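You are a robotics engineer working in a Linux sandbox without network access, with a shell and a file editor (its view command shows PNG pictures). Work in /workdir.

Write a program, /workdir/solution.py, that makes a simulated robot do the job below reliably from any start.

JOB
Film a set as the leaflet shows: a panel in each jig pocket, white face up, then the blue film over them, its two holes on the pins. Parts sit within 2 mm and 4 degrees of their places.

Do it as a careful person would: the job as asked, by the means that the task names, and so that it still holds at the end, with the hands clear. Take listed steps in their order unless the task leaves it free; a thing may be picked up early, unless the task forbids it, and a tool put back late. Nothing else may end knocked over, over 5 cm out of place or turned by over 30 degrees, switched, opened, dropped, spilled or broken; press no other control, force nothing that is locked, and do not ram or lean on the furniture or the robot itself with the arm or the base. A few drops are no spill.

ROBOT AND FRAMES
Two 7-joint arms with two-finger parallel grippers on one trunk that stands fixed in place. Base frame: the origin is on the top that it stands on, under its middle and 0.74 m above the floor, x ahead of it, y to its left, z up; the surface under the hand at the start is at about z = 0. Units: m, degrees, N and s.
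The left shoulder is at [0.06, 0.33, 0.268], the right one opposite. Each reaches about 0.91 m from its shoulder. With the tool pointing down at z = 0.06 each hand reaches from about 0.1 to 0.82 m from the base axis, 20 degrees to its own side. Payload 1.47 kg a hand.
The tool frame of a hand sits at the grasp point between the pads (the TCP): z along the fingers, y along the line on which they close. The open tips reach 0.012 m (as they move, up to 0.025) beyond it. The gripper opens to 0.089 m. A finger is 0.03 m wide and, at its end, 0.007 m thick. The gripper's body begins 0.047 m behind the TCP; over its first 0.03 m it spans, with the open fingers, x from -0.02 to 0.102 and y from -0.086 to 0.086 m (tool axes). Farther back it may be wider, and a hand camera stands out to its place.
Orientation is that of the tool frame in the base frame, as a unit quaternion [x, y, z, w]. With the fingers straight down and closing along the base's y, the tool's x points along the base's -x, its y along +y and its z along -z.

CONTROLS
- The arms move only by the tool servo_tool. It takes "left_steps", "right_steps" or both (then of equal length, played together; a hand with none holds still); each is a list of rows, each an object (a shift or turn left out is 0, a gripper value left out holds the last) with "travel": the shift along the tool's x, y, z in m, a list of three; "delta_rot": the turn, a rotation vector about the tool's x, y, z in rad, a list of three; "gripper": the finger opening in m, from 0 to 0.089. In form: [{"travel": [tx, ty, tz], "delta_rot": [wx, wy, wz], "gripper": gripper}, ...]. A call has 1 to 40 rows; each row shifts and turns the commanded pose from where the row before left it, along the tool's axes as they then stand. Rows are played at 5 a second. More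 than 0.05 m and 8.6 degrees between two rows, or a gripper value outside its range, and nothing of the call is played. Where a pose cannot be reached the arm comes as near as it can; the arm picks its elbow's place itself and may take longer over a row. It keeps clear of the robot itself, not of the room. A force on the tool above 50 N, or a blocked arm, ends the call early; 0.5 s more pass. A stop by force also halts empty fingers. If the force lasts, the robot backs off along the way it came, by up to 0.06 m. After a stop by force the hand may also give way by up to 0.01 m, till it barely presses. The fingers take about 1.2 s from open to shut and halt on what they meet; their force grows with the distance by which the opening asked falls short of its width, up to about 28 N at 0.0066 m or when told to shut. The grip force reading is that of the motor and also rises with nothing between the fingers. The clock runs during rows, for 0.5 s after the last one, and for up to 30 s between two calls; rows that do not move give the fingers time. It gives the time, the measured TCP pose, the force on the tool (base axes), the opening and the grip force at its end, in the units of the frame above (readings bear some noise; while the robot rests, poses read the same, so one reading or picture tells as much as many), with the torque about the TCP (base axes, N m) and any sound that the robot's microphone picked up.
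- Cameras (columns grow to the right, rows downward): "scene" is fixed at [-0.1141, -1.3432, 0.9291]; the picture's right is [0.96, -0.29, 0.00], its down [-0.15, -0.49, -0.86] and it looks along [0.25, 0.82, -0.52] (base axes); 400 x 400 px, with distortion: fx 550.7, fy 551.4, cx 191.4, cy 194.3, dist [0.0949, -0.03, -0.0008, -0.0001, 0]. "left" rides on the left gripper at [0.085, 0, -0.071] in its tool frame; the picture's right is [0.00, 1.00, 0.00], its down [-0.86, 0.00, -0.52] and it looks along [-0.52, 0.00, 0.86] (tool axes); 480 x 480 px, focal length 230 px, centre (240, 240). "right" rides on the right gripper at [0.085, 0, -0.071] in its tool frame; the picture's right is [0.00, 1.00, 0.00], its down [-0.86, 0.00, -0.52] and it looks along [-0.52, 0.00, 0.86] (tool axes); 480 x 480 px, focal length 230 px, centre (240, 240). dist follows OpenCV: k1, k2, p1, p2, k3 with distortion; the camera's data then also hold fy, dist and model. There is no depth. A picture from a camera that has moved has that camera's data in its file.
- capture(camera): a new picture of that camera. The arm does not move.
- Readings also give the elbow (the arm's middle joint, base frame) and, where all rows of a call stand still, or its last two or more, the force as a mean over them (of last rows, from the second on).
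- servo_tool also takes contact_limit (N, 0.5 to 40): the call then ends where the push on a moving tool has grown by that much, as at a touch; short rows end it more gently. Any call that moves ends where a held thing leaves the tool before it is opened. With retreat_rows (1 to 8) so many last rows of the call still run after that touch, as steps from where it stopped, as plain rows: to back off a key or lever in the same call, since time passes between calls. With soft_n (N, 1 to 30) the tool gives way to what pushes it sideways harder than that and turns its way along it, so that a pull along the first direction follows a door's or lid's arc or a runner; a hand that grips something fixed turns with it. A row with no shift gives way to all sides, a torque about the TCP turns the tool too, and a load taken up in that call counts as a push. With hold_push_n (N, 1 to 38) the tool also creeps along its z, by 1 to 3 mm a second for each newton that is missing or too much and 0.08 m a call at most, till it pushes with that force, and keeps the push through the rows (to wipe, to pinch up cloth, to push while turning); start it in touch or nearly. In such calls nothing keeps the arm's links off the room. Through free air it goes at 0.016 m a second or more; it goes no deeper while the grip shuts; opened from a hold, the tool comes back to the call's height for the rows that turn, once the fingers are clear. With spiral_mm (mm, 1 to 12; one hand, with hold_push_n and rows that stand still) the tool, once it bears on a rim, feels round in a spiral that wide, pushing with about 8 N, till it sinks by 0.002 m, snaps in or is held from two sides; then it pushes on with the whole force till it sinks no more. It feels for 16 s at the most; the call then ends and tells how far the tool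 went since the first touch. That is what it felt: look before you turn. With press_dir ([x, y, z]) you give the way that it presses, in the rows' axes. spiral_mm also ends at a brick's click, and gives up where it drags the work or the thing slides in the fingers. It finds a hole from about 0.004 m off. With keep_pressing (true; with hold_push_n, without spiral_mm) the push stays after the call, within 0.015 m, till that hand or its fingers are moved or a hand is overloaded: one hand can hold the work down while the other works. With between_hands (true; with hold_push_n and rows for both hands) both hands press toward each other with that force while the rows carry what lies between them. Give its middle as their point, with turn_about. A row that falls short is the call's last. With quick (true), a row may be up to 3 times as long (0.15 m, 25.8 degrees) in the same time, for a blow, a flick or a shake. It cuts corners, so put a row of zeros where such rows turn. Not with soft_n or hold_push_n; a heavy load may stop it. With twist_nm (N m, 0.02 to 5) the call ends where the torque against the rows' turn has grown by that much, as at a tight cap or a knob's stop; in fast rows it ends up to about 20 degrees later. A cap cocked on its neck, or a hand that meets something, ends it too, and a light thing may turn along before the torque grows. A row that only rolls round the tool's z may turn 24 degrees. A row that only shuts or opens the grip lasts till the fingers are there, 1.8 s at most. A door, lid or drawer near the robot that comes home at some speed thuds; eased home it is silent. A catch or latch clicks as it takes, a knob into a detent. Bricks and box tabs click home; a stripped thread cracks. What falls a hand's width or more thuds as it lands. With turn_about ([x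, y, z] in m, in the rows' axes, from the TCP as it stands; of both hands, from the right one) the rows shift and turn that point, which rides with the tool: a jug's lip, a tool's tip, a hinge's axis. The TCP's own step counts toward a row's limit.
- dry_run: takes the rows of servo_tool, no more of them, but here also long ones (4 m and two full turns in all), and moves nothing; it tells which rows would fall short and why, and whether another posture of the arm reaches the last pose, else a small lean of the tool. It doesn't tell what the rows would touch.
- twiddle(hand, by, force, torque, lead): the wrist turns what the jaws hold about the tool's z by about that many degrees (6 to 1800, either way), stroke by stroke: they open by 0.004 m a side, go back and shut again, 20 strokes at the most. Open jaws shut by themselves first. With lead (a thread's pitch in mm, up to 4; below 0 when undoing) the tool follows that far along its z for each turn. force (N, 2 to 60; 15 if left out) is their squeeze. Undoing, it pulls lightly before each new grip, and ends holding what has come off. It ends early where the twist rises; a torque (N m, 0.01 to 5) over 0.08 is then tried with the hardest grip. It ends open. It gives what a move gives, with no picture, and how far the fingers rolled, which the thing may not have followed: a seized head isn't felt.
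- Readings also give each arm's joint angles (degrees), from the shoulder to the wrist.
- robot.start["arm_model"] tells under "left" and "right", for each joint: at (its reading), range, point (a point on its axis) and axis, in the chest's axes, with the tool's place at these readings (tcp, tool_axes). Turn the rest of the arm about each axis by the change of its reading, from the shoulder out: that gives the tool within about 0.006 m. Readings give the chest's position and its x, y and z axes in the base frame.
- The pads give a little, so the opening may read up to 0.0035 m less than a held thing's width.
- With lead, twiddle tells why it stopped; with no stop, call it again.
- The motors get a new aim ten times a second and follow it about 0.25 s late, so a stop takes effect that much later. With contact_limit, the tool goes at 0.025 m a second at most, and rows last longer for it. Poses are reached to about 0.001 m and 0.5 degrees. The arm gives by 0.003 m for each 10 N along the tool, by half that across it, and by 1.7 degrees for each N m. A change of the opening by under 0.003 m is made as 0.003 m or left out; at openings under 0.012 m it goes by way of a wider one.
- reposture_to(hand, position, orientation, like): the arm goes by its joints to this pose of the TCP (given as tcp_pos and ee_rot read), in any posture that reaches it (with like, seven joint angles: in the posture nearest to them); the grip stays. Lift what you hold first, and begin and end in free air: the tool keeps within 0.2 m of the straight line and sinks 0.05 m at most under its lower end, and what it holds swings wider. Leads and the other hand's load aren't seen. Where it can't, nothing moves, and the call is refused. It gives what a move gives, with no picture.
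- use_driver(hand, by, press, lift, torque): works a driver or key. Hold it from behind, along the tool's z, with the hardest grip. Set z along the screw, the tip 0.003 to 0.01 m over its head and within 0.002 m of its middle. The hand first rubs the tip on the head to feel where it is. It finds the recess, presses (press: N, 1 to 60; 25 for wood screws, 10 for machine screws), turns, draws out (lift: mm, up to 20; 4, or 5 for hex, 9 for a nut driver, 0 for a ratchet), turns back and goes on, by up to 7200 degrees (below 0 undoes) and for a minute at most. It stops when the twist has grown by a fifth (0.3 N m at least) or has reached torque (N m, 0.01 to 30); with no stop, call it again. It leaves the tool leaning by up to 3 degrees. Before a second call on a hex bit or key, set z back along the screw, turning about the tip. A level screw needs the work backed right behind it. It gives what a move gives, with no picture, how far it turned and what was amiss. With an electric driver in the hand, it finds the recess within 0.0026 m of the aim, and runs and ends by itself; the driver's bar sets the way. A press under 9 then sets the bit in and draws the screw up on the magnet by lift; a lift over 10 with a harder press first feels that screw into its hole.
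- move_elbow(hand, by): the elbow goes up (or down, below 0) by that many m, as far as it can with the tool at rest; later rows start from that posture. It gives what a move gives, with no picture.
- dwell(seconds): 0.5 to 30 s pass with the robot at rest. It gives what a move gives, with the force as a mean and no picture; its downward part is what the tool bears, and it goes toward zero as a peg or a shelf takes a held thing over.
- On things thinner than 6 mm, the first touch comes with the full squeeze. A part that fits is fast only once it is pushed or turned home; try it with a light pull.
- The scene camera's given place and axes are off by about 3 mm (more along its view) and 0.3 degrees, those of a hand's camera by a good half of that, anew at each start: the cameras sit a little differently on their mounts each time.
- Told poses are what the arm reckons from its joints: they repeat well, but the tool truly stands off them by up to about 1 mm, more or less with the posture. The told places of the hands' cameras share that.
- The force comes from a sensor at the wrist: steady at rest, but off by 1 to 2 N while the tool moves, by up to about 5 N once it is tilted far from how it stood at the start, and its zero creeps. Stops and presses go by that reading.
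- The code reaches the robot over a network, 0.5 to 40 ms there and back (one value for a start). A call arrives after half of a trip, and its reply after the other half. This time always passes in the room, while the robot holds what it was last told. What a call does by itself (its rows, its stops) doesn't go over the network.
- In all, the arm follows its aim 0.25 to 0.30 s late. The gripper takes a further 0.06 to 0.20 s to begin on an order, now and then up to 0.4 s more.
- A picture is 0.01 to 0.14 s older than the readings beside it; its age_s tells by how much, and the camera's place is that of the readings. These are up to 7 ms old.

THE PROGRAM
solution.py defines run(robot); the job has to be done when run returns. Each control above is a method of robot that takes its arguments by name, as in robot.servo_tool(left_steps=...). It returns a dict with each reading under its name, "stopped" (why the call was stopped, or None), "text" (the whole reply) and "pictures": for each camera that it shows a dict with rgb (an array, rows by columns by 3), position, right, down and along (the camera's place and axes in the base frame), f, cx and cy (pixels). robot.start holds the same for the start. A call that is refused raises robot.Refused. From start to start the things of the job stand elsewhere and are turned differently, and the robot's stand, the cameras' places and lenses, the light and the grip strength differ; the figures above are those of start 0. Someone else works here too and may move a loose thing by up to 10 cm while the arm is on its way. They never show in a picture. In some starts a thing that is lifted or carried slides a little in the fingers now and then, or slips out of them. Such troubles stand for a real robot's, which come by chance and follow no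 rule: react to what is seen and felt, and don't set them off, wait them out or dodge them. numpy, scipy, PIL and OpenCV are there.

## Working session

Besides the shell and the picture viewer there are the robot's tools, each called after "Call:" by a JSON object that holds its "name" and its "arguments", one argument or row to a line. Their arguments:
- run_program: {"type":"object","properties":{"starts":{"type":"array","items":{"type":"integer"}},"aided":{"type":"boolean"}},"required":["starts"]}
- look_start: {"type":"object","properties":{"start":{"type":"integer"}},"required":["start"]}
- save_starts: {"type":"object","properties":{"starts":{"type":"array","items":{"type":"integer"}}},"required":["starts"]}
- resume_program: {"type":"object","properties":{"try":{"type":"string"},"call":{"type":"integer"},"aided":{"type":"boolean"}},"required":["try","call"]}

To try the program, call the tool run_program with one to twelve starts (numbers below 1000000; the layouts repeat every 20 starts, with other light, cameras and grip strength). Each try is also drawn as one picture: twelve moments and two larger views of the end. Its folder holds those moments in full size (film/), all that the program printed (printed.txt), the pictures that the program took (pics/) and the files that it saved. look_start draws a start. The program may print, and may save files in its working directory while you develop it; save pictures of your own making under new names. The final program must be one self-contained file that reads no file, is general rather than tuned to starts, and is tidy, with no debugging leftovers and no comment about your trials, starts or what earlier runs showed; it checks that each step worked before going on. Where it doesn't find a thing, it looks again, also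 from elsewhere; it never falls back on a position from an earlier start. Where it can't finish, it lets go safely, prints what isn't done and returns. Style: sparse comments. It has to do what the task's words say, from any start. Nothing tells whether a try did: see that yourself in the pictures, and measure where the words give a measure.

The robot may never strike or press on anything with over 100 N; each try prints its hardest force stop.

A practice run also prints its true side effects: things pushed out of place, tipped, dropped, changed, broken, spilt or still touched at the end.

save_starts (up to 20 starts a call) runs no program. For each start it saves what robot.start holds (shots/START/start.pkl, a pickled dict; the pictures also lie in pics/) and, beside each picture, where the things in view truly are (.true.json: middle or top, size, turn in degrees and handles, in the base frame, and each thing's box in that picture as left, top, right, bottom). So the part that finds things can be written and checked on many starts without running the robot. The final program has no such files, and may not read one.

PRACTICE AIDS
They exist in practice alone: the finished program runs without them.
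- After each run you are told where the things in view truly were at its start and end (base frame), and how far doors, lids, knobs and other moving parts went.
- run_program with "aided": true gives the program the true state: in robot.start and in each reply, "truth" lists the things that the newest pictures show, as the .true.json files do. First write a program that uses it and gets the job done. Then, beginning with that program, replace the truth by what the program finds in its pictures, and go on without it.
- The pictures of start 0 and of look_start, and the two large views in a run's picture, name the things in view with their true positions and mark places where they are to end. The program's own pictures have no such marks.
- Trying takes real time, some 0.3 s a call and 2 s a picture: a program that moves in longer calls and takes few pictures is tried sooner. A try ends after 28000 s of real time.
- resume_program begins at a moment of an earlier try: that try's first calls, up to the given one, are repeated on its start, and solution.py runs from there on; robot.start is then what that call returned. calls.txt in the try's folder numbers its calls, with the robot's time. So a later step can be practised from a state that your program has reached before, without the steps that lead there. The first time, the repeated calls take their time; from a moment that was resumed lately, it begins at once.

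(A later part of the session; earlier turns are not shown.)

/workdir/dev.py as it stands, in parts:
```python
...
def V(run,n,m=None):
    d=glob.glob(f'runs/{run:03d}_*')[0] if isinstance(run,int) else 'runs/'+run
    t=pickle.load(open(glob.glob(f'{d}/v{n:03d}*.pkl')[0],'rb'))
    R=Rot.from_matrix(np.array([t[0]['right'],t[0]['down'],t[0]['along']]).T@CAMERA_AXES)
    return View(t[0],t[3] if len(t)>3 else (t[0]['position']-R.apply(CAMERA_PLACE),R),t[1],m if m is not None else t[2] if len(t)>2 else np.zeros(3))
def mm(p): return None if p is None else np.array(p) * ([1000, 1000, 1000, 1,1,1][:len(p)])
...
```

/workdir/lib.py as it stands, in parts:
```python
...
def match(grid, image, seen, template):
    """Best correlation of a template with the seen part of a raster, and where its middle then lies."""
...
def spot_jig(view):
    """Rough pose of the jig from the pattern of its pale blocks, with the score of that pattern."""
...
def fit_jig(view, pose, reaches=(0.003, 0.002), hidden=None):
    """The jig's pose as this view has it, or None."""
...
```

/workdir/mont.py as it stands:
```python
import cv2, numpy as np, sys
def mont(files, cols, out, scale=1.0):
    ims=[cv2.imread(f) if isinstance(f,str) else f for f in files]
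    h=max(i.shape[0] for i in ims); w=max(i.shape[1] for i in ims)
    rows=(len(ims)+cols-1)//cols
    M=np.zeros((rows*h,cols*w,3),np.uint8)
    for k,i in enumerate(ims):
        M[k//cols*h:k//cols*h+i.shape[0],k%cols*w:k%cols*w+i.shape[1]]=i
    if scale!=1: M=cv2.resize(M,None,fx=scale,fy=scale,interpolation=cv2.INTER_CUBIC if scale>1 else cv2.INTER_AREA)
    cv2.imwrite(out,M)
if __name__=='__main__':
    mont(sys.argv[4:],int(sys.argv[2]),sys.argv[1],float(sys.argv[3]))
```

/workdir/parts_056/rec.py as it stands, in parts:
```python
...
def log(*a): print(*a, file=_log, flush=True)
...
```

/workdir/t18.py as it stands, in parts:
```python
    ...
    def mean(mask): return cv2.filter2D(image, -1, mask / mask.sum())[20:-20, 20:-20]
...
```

View /workdir/v/a.png

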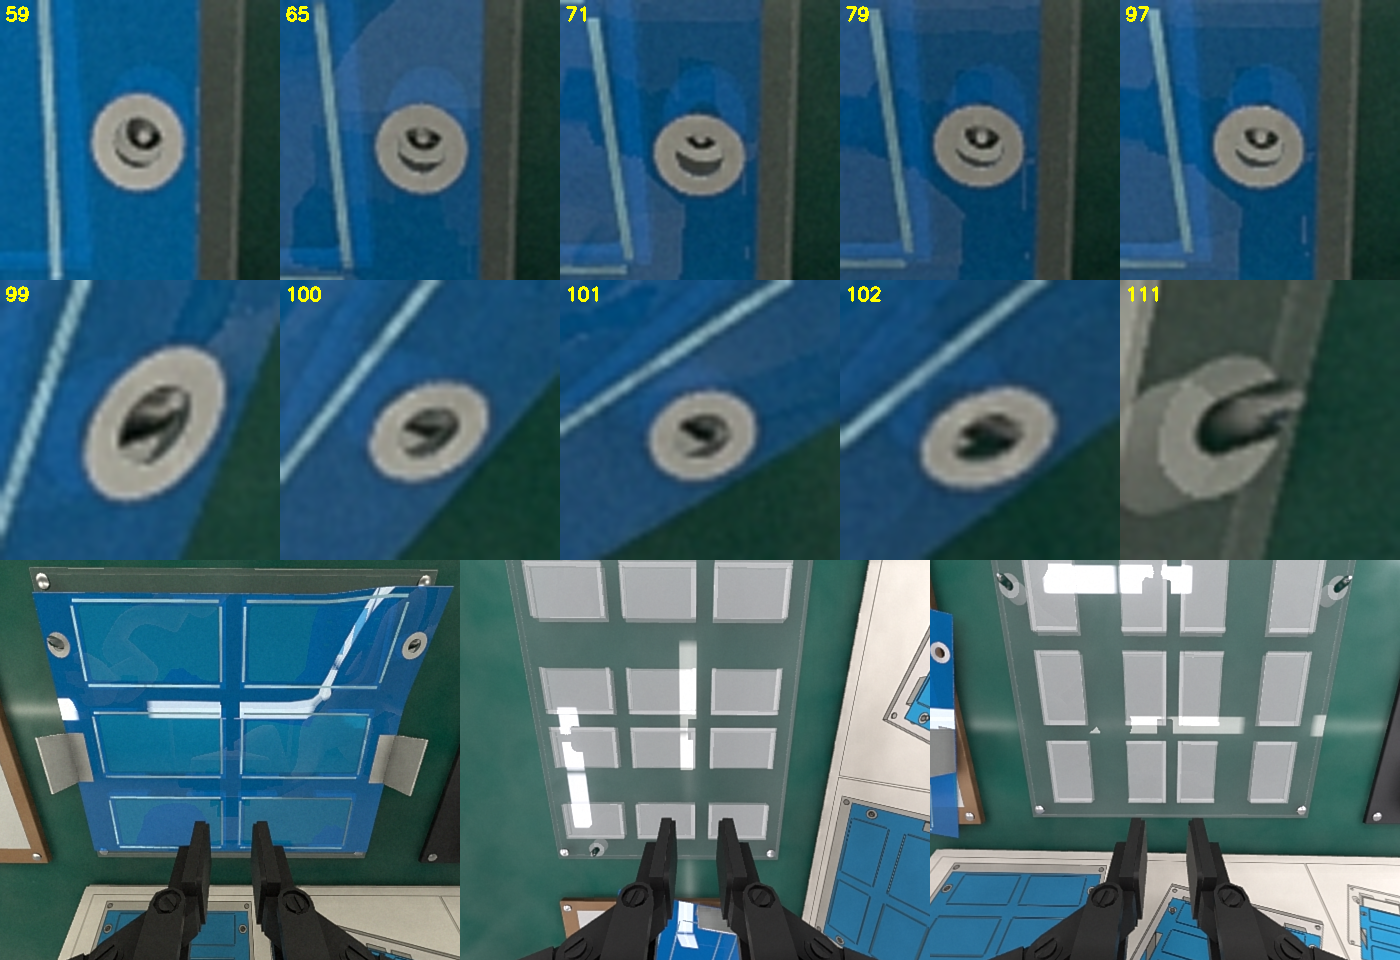

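```bash
cd /workdir && cat > t23.py <<'EOF'
import re, glob, numpy as np
np.set_printoptions(suppress=True, precision=2, linewidth=200)
out = {'left': [], 'right': []}
for f in sorted(glob.glob('runs/05[3-9]_*/log.txt') + glob.glob('runs/06*/log.txt')):
    rows = {'left': [], 'right': []}; n = 0
    for l in open(f):
        m = re.match(r'  lay (\d+) (\w+) ([\d.]+) \(array\(\[(.*?)\]\), (.*?)\) \[(.*?)\]', l)
        if m:
            r = [*map(float, m[4].split(',')), *map(float, m[6].split())]; n = max(n, int(m[1]))
            if r[2] < 20.5: rows[m[2]].append(r)
    for h in rows:
        if rows[h]: out[h].append(np.mean(rows[h], axis=0))
    if n > 16: print(f, n, {h: np.mean(rows[h], axis=0) for h in rows if rows[h]})
for h in out:
    a = np.array(out[h]); print(h, len(a), 'mean', a.mean(axis=0), 'sd', a.std(axis=0), 'min', a.min(axis=0)[:2], 'max', a.max(axis=0)[:2])
EOF
python t23.py | sed 's/array//g'; cat > t24.py <<'EOF'
from dev import *
import lib
v = V('060_start71', 6)
ls = lib.least_squares
def spy(*a, **k):
    r = ls(*a, **k); print('   ', mm(r.x), len(r.fun), np.median(np.abs(r.fun)).round(2)); return r
lib.least_squares = spy
for g in ([0.354, 0.026, 0, 0], [0.35126, 0.03269, 0, -0.2], [0.35, 0.03, 0, 0]):
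    print(mm(fit_jig(v, np.array(g), (0.007, 0.004, 0.002))))
print(spot_jig(v))
EOF
python t24.py; grep -h "^jig" runs/0[56]*/log.txt | awk '{print $2}' | sort -n | head -3;  grep -h "^mount" runs/0[56]*/log.txt | tr -d '[]' | awk '{for(i=2;i<=4;i++){a=$i<0?-$i:$i; if(a>m[i])m[i]=a}} END{print m[2],m[3],m[4]}'; grep -c "cal None" runs/0[456]*/log.txt | grep -v ":0"
```

```text
runs/053_start2/log.txt 25 {'right': ([-0.31, -0.7 , 17.7 ,  2.12, -1.23,  0.84])}
runs/057_start46/log.txt 25 {}
runs/057_start47/log.txt 22 {'left': ([-0.67,  0.18, 17.94, -3.73, -0.78,  2.4 ]), 'right': ([ 0.97,  0.47, 16.8 ,  1.43,  1.03,  2.4 ])}
runs/057_start50/log.txt 20 {'right': ([-0.27, -0.57, 18.33, -0.93, -2.13,  0.37])}
runs/060_start64/log.txt 25 {'left': ([ 0.14, -0.24, 19.46,  2.61, -2.24,  1.64])}
runs/060_start68/log.txt 25 {'right': ([-0.08, -0.67, 16.93, -2.78, -1.19,  1.33])}
left 32 mean [-0.27  0.05 18.82 -1.31  0.59  1.4 ] sd [0.47 0.36 0.67 1.86 1.5  1.75] min [-1.1 -1. ] max [1.8 0.8]
right 36 mean [-0.28 -0.08 18.2  -0.09 -0.56  1.17] sd [0.44 0.66 0.59 1.88 1.41 1.01] min [-2.17 -0.7 ] max [0.97 3.5 ]
    [352.6   31.5   -1.42  -0.14] 213 0.3
None
    [347.    31.63  -1.7   -0.16] 307 0.2
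    [347.02  31.64  -1.48  -0.15] 336 0.19
    [347.05  31.62  -1.36  -0.15] 339 0.16
[347.05  31.62  -1.36  -0.15]
    [346.98  31.63  -1.68  -0.16] 334 0.22
    [347.02  31.64  -1.48  -0.16] 336 0.19
    [347.05  31.62  -1.36  -0.15] 339 0.16
[347.05  31.62  -1.36  -0.15]
(np.float32(0.70320266), array([0.35, 0.03, 0.  , 0.  ]))
0.5074013
0.59162074
0.62805384
4 3.18 8.3
runs/060_start71/log.txt:1
```

```bash
cd /workdir; wc -l parts/*.py; cat parts/sheet.py
```

```text
   29 parts/base0.py
  149 parts/film.py
  140 parts/jig.py
  212 parts/motion.py
  212 parts/panels.py
   34 parts/rec.py
   85 parts/setup.py
  351 parts/sheet.py
  148 parts/view.py
 1360 total


SURVEY = (('right', (0.42, -0.42), -90), ('right', (0.1, -0.56), -180), ('right', (0.25, -0.2), -45),
          ('right', (0.55, -0.5), -60), ('left', (0.3, 0.1), 45), ('left', (0.3, 0.4), 90))
TAB_GRIP = 0.029  # the TCP over the film's face when it holds a tab
SPAN = 0.2105  # from TCP to TCP with the film taut
PIN_TIP = 0.0236
LOW = 0.08  # at this height the drooping sides of the spread film clear the pins
HIGH = 0.2  # and at this height it clears them even if it hangs from one tab
CARRY = 0.19  # no higher over the table: the further it falls, the harder it sticks
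SIDE_BY_SIDE = 0.27  # the tray lies so far to the jig's left, the board so far to its right


def at_height(pose, z):
    return np.array([pose[0], pose[1], z, pose[3]])


def both_tabs(film, span):
    return {hand: (place(film, [0, side * span / 2, TAB_GRIP]), down(film[3])) for hand, side in SIDE.items()}


class Film:
    """Both hands' work: the film, held by its tabs, onto the pins."""

    def __init__(self, arms, jig):
        self.arms, self.jig = arms, jig
        self.pose = None
        self.tried, self.idle = [], None

    def locate(self):
        """Finds the film, looking first where it was last known."""
        arms, views = self.arms, []
        plan, again = list(SURVEY), 2
        if self.pose is not None:
            plan[:0] = self.viewpoints(self.pose)
        while plan:
            hand, spot, yaw = plan.pop(0)
            self.free_the_way(hand)
            views = views[-2:] + [arms.look_down(hand, spot, 0.42, yaw, 15)]
            score, rough = spot_film(views, spot, 0.32)
            self.pose = read_film(views, rough) if score > 0.55 else None
            log('film', round(score, 2), mm(rough), mm(self.pose))
            if self.pose is not None:
                return
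            if score > 0.45 and again:
                plan[:0], again = self.viewpoints(rough), again - 1
        raise Unfinished('the film was not found lying flat')

    def viewpoints(self, film):
        hand = 'left' if film[1] > 0 else 'right'
        return [(hand, film[:2], polar(hand, film)[1] + SIDE[hand] * yaw) for yaw in (60, 120)]

    def free_the_way(self, hand):
        self.arms.rise(hand, CLEAR)
        self.arms.park(OTHER[hand])

    def strain_of_both(self, film):
        return excess((abs(wrap(film[3] - self.jig[3])) - 25) / 5) + sum(
            self.arms.strain(hand, end_of(film, side)[:3], down(film[3]), -150) for hand, side in SIDE.items())

    def covers_jig(self, film, margin=0.0):
        points = place(film, box_corners(np.linspace(-FILM[0], FILM[0], 9), np.linspace(-FILM[1], FILM[1], 9), [0]))
        return (np.abs(points[:, :2] - self.jig[:2]) < np.add((0.095, 0.12), margin)).all(axis=1).any()

    def resting_place(self, hand, side, flip, sides, for_both):
        """The best pose beside the jig for laying the film down with that hold on it, and its cost."""
        options = []
        for beside, dx, dy, yaw in itertools.product(sides, (-0.09, -0.06, -0.03, 0, 0.02), (-0.035, -0.02, 0),
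                                                     (-24, -12, 0, 12, 24)):
            goal = self.jig + [dx, beside * (SIDE_BY_SIDE + dy), 0.01, yaw]
            if self.covers_jig(goal, 0.008):
                continue
            start, end = end_of(goal, -0.4 * side)[:3], end_of(goal, side)[:3]
            near = wrist(hand, end, goal[3] + flip)
            laying = sum(self.arms.strain(hand, point, down(goal[3] + flip), near) for point in (start + UP * 0.2, end))
            uneven = abs(dx) * 10 + abs(dy) * 10 + abs(yaw) / 30 + 4.5 * (beside > 0)
            options.append((laying + uneven + for_both * self.strain_of_both(goal), goal))
        return min(options, key=lambda option: option[0])

    def plan_move(self, sides, for_both):
        """The easiest tab, way of holding it and resting place."""
        options = []
        for side, flip in itertools.product((1, -1), (0, 180)):
            tab = end_of(self.pose, side)[:3]
            cost, goal = self.resting_place('right', side, flip, sides, for_both)
            cost += 10 * sum(np.linalg.norm((tab - other)[:2]) < 0.02 for other in self.tried)
            options.append((cost + self.arms.strain('right', tab, down(self.pose[3] + flip)), side, flip, goal))
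        log('  plans', [(round(float(o[0]), 1), o[1], o[2], mm(o[3]).round().tolist()) for o in sorted(options, key=lambda option: option[0])[:1]])
        return min(options, key=lambda option: option[0])[1:]

    def reach_tab(self, hand, side, flip=0, near=None):
        """Brings the open fingers round a tab without pressing the film, which would stick. Gives its foot, or None."""
        arms, foot, views = self.arms, end_of(self.pose, side), []
        rot = down(foot[3] + flip)
        arms.grip({hand: 0.04})
        arms.swing(hand, within_reach(hand, np.append(foot[:2], max(arms.aim[hand][0][2], 0.15)), rot), rot, near=near)
        above = foot[:3] + UP * 0.14
        lean = min((15, 0), key=lambda pitch: arms.strain(hand, above, down(foot[3] + flip, pitch)) - pitch / 10)
        for height, pitch in ((0.14, lean), (0.07, lean - 15), (0.11, lean + 5), (0.08, lean - 22)):
            rot = down(foot[3] + flip, pitch)
            arms.go(hand, within_reach(hand, place(foot, [0, -side * 0.004, height]), rot), rot)
            views.append(arms.look(hand))
            foot, sure = fit_flap(views, foot, side)
            rim = fit_end(views, foot, side)
            foot[3] = foot[3] if rim is None else rim[3]
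            log('  end', hand, mm(rim), mm(foot), sure)
            if sure:
                break
        else:
            return None
        rot = down(foot[3] + flip)
        arms.go(hand, foot[:3] + UP * 0.06, rot)
        if not arms.reached(hand, foot[:3] + UP * 0.06):
            return None
        if not arms.go(hand, foot[:3] + UP * TAB_GRIP, rot, 0.003, contact_limit=3.0):
            foot[2] = arms.pose(hand)[0][2] - tip_reach(0.04)
            both('  touched', mm(foot))
        arms.settle({hand: (foot[:3] + UP * TAB_GRIP, rot)}, 0.001, 2)
        return foot

    def holds(self, hand):
        return self.arms.opening(hand) > 0.0003

    def let_go(self, *hands):
        arms = self.arms
        arms.grip({hand: 0.022 for hand in hands})
        arms.line({hand: (arms.aim[hand][0] + UP * 0.045, arms.aim[hand][1]) for hand in hands}, 0.015)

    def follow(self, ways, height, floor):
        """Raises or lowers the held tabs to a height. Each drifts along its way and yields to the film's pull."""
        arms = self.arms
        for _ in range(80):
            shifts = {}
            for hand, way in ways.items():
                force, z = arms.force(hand) - self.idle[hand], arms.pose(hand)[0][2] - TAB_GRIP
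                if np.linalg.norm(force) > 35 or not self.holds(hand):
                    return False
                most = 0.004 if z - floor < 0.015 or np.linalg.norm(force) > 4 else 0.01
                step = np.clip(height - z, -min(most, 0.006) * (force[2] < 2.5), most)
                shifts[hand] = step * (UP + way * np.clip((z - floor) / 0.03, 0, 1)) + force * [0.0003, 0.0003, 0]
            if np.linalg.norm(force) > 4: log('    peel', [(round(1000 * arms.pose(h)[0][2]), (arms.force(h) - self.idle[h]).round().tolist()) for h in ways])
            if all(np.abs(shift).max() < 0.0012 for shift in shifts.values()):
                return True
            if not arms.pull(shifts):
                return False
        return False

    def pinch(self, *hands):
        self.idle = {hand: self.arms.force(hand) for hand in SIDE}
        self.arms.grip({hand: 0.0 for hand in hands})
        return all(self.holds(hand) for hand in hands)

    def move(self, side, flip, goal):
        """Takes the film by one tab with the right hand and lays it beside the jig."""
        self.free_the_way('right')
        self.tried.append(end_of(self.pose, side)[:3])
        if self.reach_tab('right', side, flip) is not None and self.pinch('right'):
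            if self.hang('right', turn(self.pose[3]).apply([0, -side * 0.11, 0])):
                self.roll_down('right', side, flip, goal)
        self.let_go('right')

    def hang(self, hand, inward):
        """Peels the film off from its held end and draws it back behind the fence."""
        arms = self.arms
        position, rot = arms.aim[hand]
        top = position + inward
        radius = polar(hand, top)[0]
        top[:2] += (top[:2] - SHOULDER[hand]) * (np.clip(radius, 0.23, 0.64) / radius - 1)
        floor = position[2] - TAB_GRIP
        if floor < CARRY and not self.follow({hand: (top - position) / CARRY}, CARRY, floor):
            return False
        position = arms.aim[hand][0]
        return arms.go(hand, np.array([min(position[0], arms.fence), *position[1:]]), rot, 0.02)

    def roll_down(self, hand, side, flip, goal):
        """Lays the hanging film from its free end on, drawing it straight."""
        arms, yaw = self.arms, goal[3] + flip
        start, end = end_of(goal, -0.35 * side)[:3], end_of(goal, side)[:3]
        if self.holds(hand):
            arms.swing(hand, np.append(start[:2], arms.aim[hand][0][2]), down(yaw), 0.02, wrist(hand, end, yaw))
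        if self.holds(hand):
            arms.go(hand, np.append(start[:2], CARRY + TAB_GRIP), down(yaw), 0.015)
            self.idle[hand] = arms.force(hand)
            arms.go(hand, end_of(goal, 0.68 * side)[:3] + UP * (TAB_GRIP + 0.07), down(yaw), 0.012)
        laid = self.follow({hand: turn(goal[3]).apply([0, -side * 0.5, 0])}, end[2] + 0.004, end[2] - 0.005)
        self.pose = goal if laid else np.append(arms.pose(hand)[0][:2], goal[2:])
        log('  laid', arms.opening(hand), arms.force(hand), mm(arms.pose(hand)[0] - end))

    def lift(self):
        """Peels the film off with a tab in each hand and brings it, a little slack, over the jig."""
        arms, ends = self.arms, {}
        for hand in SIDE:
            arms.park(hand)
        for hand, side in SIDE.items():
            ends[hand] = self.reach_tab(hand, side, near=-150)
            if ends[hand] is None:
                return self.let_go(*ends)
        if not self.pinch(*SIDE):
            return self.let_go(*SIDE)
        start = (ends['left'] + ends['right']) / 2
        inward = {hand: turn(start[3]).apply([0, -side * 0.2, 0]) for hand, side in SIDE.items()}
        freed = self.follow(inward, LOW, start[2])
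        if not self.keeps_hold():
            return False
        if not freed:
            return self.let_go(*SIDE)
        route = [(at_height(start, LOW), 0.005)]
        if not self.nearly_on():
            tops = [at_height(start + share * (self.jig - start), HIGH) for share in (0, 0.15, 0.3, 0.45)]
            top = min(tops, key=lambda top: self.strain_of_both(top) + 20 * np.linalg.norm((top - start)[:2]))
            route += [(top, 0.02), (at_height(self.jig, HIGH), 0.02)]
        for pose, step in route + [(at_height(self.jig, LOW), 0.02)]:
            arms.line(both_tabs(pose, SPAN - 0.005), step)
            log('  lift', mm(pose).round(), [(arms.opening(hand), arms.force(hand)) for hand in SIDE])
            if not self.keeps_hold():
                return False
        return True

    def keeps_hold(self):
        """True if both tabs are still held; else lays the film aside with the hand that has it."""
        arms, held = self.arms, [hand for hand in SIDE if self.holds(hand)]
        if len(held) == 2:
            return True
        self.let_go(*[hand for hand in SIDE if hand not in held])
        for hand in held:
            side, tab = SIDE[hand], arms.pose(hand)[0]
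            if tab[2] < CARRY and np.linalg.norm(tab[:2] - end_of(self.jig, side)[:2]) < 0.03:
                self.peel_off_panel(hand)
            arms.park(OTHER[hand])
            if self.hang(hand, np.array([0, -side * 0.11, 0])):
                self.roll_down(hand, side, 0, self.resting_place(hand, side, 0, (1, -1), True)[1])
            self.let_go(hand)
        return False

    def peel_off_panel(self, hand):
        """A dropped end sticks to the panel under it: the free hand holds that down while the other lifts the film."""
        arms, free, side = self.arms, OTHER[hand], -SIDE[hand]
        yaw = self.jig[3] - side * 90

        def tip_at(y, z):
            return place(self.jig, [0, side * y, POCKETS[0, 2] + z + tip_reach(0)])

        arms.grip({free: 0.0})
        arms.go(free, tip_at(0.17, 0.08), arms.aim[free][1])
        arms.swing(free, tip_at(0.14, 0.05), down(yaw))
        view = arms.look(free)
        ys = np.arange(0.11, -0.01, -0.001)
        lines = box_corners((-0.036, -0.028, 0.03, 0.038), side * ys, [POCKETS[0, 2]])
        lines = place(self.jig, lines).reshape(4, -1, 3)
        edge = ys[(view.sample(view.blue, lines).mean(axis=0) > 0.4).argmax()]
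        both('  film edge', edge, 'held at', mm(arms.pose(hand)[0]))
        if edge > 0.08:
            return
        y = max(edge + 0.0165, 0.075)
        arms.go(free, tip_at(y + 0.015, 0.04), down(yaw))
        arms.go(free, tip_at(y + 0.015, 0.004), down(yaw), 0.01)
        arms.go(free, tip_at(y, 0.003), down(yaw), 0.005)
        arms.go(free, tip_at(y, -0.007), down(yaw), 0.003)
        log('  press', mm(arms.pose(free)[0] - tip_at(y, 0)), arms.force(free))
        arms.go(hand, place(self.jig, [0, -side * 0.06, HIGH + TAB_GRIP]), arms.aim[hand][1], 0.005, contact_limit=25)
        log('  peeled', mm(arms.pose(hand)[0]), arms.force(hand), arms.force(free))
        arms.go(free, tip_at(y, 0.01), down(yaw), 0.005)
        arms.go(free, tip_at(0.17, 0.08), down(yaw))

    def see_ring(self, hand, droop):
        """The ring beside a held tab, or None. Its size gives its height only roughly, so the pin's tip bounds that."""
        view = self.arms.look(hand)
        for sag in (droop, 0.0, 0.02):
            from_tab = HOLE * [1, SIDE[hand], 1] - [0, SIDE[hand] * FILM[1], TAB_GRIP + sag]
            ring = fit_ring(view, view.tcp + turn(heading(view.rot)).apply(from_tab))
            if ring is not None:
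                highest = max(view.tcp[2] - TAB_GRIP - 0.012, PIN_TIP)
                return np.append(view.on_plane(view.project(ring), min(ring[2], highest))[:2], ring[2])
        return None

    def lay(self, pins):
        """Lowers the film step by step, steering each ring onto its pin, and lets go. True if both were seen on."""
        arms = self.arms
        goals = both_tabs(at_height(self.jig, 0.06), SPAN)
        idle = {hand: arms.force(hand) for hand in SIDE}
        droop, threaded, landed = dict.fromkeys(SIDE, 0.015), dict.fromkeys(SIDE, False), {}
        for step in range(26):
            arms.settle(goals, 0.0004, 3)
            if not self.keeps_hold():
                return False
            heights = {hand: goals[hand][0][2] - TAB_GRIP for hand in SIDE}
            for hand, height in heights.items():
                force = arms.force(hand) - idle[hand]
                shift, sink = 0.0003 * (force - np.clip(force, -2, 2)), 0.002
                ring = self.see_ring(hand, droop[hand])
                if ring is not None:
                    most = 0.0025 if ring[2] < PIN_TIP + 0.005 else 0.015
                    off = np.clip(ring - pins[hand], -most, most) * [1, 1, 0]
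                    threaded[hand] = ring[2] < PIN_TIP - 0.0015 and np.linalg.norm(off) < 0.0022
                    shift, droop[hand] = shift - off * (0.5 if threaded[hand] else 1), height - ring[2]
                    gap = min(ring[2], height - 0.01) - PIN_TIP
                    sink = max(gap - 0.006, 0.003 if np.linalg.norm(off) < 0.0018 else 0.001)
                landed[hand] = force[2] > 2.2 or height < 0.0165
                if height < PIN_TIP and not threaded[hand]:
                    shift, sink = shift + turn(135 * step).apply([0.0007, 0, 0]), 0.0007
                if landed[hand] or (height < PIN_TIP and threaded[hand] and not threaded[OTHER[hand]]):
                    sink = 0
                height = max(height - sink, heights[OTHER[hand]] - 0.014)
                goals[hand] = np.append((arms.pose(hand)[0] + shift)[:2], height + TAB_GRIP), goals[hand][1]
                log('  lay', step, hand, round(heights[hand] * 1000, 1), None if ring is None else (mm(ring - pins[hand] * [1, 1, 0]).round(1), 0), force.round(1), 'T' * bool(threaded[hand]), 'L' * bool(landed[hand]))
            if all(threaded.values()) and all(landed.values()):
                break
        self.let_go(*SIDE)
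        self.pose = at_height(self.jig, POCKETS[0, 2])
        return all(threaded.values())

    def on_pins(self, threaded):
        """True if both rings lie down round their pins; a ring that can't be made out counts as it was last seen."""
        self.arms.park('right')
        self.arms.rise('left', 0.1)
        offs = {1: [], -1: []}
        for offset, yaw in (((-0.01, 0), 0), ((-0.04, 0), 20), ((-0.03, 0.02), 45), ((-0.03, -0.03), 30)):
            view = self.arms.look_down('left', self.jig[:2] + offset, 0.17, yaw, 10)
            for side, seen in offs.items():
                pin = place(self.jig, HOLE * [1, side, 1] + [0, 0, 0.0155])
                ring = fit_ring(view, pin)
                if ring is not None:
                    seen.append(np.linalg.norm(view.on_plane(view.project(ring), pin[2]) - pin))
            log('  check', {side: np.array(seen) * 1000 for side, seen in offs.items()})
            if all(seen and min(seen) < 0.0022 for seen in offs.values()):
                return True
        return all(min(seen) < 0.0022 if seen else threaded for seen in offs.values())

    def nearly_on(self):
        return np.linalg.norm((self.pose - self.jig)[:2]) < 0.015 and abs(wrap(self.pose[3] - self.jig[3])) < 8

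    def make_ready(self, panels_in):
        """Gets the film off the jig and, if there is room, to where both hands can take it. True if it was moved."""
        for moves in range(5):
            self.locate()
            if panels_in and self.nearly_on():
                return moves > 0
            on_jig = self.covers_jig(self.pose)
            log('  strain', self.strain_of_both(self.pose), on_jig)
            if self.strain_of_both(self.pose) < (8 if self.tried else 6) and not on_jig:
                return moves > 0
            plan = self.plan_move((1, -1), True)
            if not panels_in and plan[2][1] > self.jig[1]:
                if not on_jig:
                    return moves > 0
                plan = self.plan_move((-1,), False)
            self.move(*plan)
        raise Unfinished('the film could not be laid out beside the jig')

    def put_on(self, pins):
        return bool(self.lift()) and self.on_pins(self.lay(pins))
```

```bash
cd /workdir; cat parts/setup.py; cat build.sh; cat clean.py
```

```text
def find_jig(arms):
    for spot, yaw in (((0.32, -0.03), 0), ((0.32, -0.15), 45), ((0.32, 0.1), 45)):
        score, jig = spot_jig(arms.look_down('left', spot, 0.42, yaw, 15))
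        log('jig', score, mm(jig))
        if score > 0.45:
            return jig
    raise Unfinished('the jig was not found')


def calibrate(arms, hand, jig, yaws):
    """Sets a camera's mount from views of the jig at different turns of the hand, and gives the jig's pose."""
    axes, fits = [], []
    for yaw in yaws:
        view = arms.look_down(hand, jig[:2] + [0.02, 0], 0.18, yaw, 15)
        fit = fit_jig(view, jig, (0.007, 0.004, 0.002))
        log('cal', mm(fit))
        if fit is not None:
            axes.append(view.axes)
            fits.append(fit)
    if len(fits) < 2:
        raise Unfinished('the jig is not clearly seen')
    terms = np.concatenate([np.hstack([np.eye(3)[:, :2], -a.T]) for a in axes])
    solution = np.linalg.lstsq(terms, np.concatenate([fit[:3] for fit in fits]), rcond=None)[0]
    arms.mount[hand] += solution[2:]
    log('mount', mm(solution[2:]), mm(solution[:2]))
    return np.array([*solution[:2], 0, np.mean([fit[3] for fit in fits])])


def find_pin(arms, hand, jig):
    """Where a hand's camera has its pin from the pose in which that hand will hold the film."""
    position, rot = both_tabs(jig + [0, 0, 0.04, 0], SPAN)[hand]
    arms.swing(hand, position + UP * 0.04, rot, near=-150)
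    arms.settle({hand: (position, rot)}, 0.001, 2)
    seen = fit_jig(arms.look(hand), jig)
    log('pin', mm(seen))
    return place(jig if seen is None else seen, HOLE * [1, SIDE[hand], 1])


def prepare(arms):
    """Finds the jig, clears it of the film and measures it with both cameras. Gives the film and the pins' places."""
    for hand in SIDE:
        arms.rise(hand, CLEAR + 0.02)
    for hand in SIDE:
        arms.park(hand)
    jig = find_jig(arms)
    arms.keep_off_leaflet(jig)
    film = Film(arms, jig)
    film.make_ready(panels_in=False)
    pins = {}
    for hand in ('right', 'left'):
        arms.park(OTHER[hand])
        film.jig = calibrate(arms, hand, film.jig, (SIDE[hand] * 90, 0))
        pins[hand] = find_pin(arms, hand, film.jig)
    log(pickle.dump((arms.mount, film.jig, pins), open('state.pkl', 'wb')))
    return film, pins


def cover(panels, film, pins):
    """Puts the film on, checking the panels again whenever it has been carried past them."""
    for attempt in range(5):
        moved = film.make_ready(panels_in=True)
        if (moved or attempt) and not film.nearly_on() and panels.fill():
            film.make_ready(panels_in=True)
        if film.put_on(pins):
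            return
    raise Unfinished('it could not be brought onto them')


def run(robot):
    arms = Arms(robot)
    missing = 'the panels are not all seated and the film is not on the pins'
    try:
        film, pins = prepare(arms)
        panels = Panels(arms, film.jig)
        panels.fill()
        missing = 'the film is not on the pins'
        cover(panels, film, pins)
        print('Done: six panels are seated and the film lies on both pins.')
    except (Unfinished, robot.Refused, ValueError, cv2.error) as reason:
        print(f'Not done: {missing} ({reason}).')
        arms.put_down()
    for hand in SIDE:
        arms.park(hand)
cat parts/{view,jig,film,motion,rec,panels,sheet,setup}.py $1 > solution.py; cat parts/{view,jig,film,motion}.py > lib.py; python -c "import solution"
"""Builds the final solution.py: the parts without the development logging."""
import ast, re
src = ''.join(open(f'parts/{n}.py').read() for n in 'view jig film motion panels sheet setup'.split())
lines = [l for l in src.split('\n') if not re.match(r'\s*(if .*: )?(log|both)\(', l)]
src = re.sub(r'\n{4,}', '\n\n\n', '\n'.join(lines))
open('solution.py', 'w').write(src)
tree = ast.parse(src)
used = {n.id for n in ast.walk(tree) if isinstance(n, ast.Name) and isinstance(n.ctx, ast.Load)} | {n.attr for n in ast.walk(tree) if isinstance(n, ast.Attribute) and isinstance(n.ctx, ast.Load)}
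defined = {n.id for n in ast.walk(tree) if isinstance(n, ast.Name) and isinstance(n.ctx, ast.Store)} | {n.attr for n in ast.walk(tree) if isinstance(n, ast.Attribute) and isinstance(n.ctx, ast.Store)} | {n.name for n in ast.walk(tree) if isinstance(n, (ast.FunctionDef, ast.ClassDef))}
print('unused', defined - used)
for f in ast.walk(tree):
    if isinstance(f, ast.FunctionDef):
        loads = {n.id for n in ast.walk(f) if isinstance(n, ast.Name) and isinstance(n.ctx, ast.Load)}
        stores = {n.id for n in ast.walk(f) if isinstance(n, ast.Name) and isinstance(n.ctx, ast.Store)} | {a.arg for a in f.args.args}
        if stores - loads - {'_', 'self'}: print(f.name, stores - loads - {'_', 'self'})
print(len(lines), 'lines;', [(i + 1, len(l)) for i, l in enumerate(src.split('\n')) if len(l) > 120])
print('leftovers', re.findall(r'.*(?:\bmm\(|\blog\(|\bboth\(|pickle|open\().*', src.replace('np.log(', '')))
```

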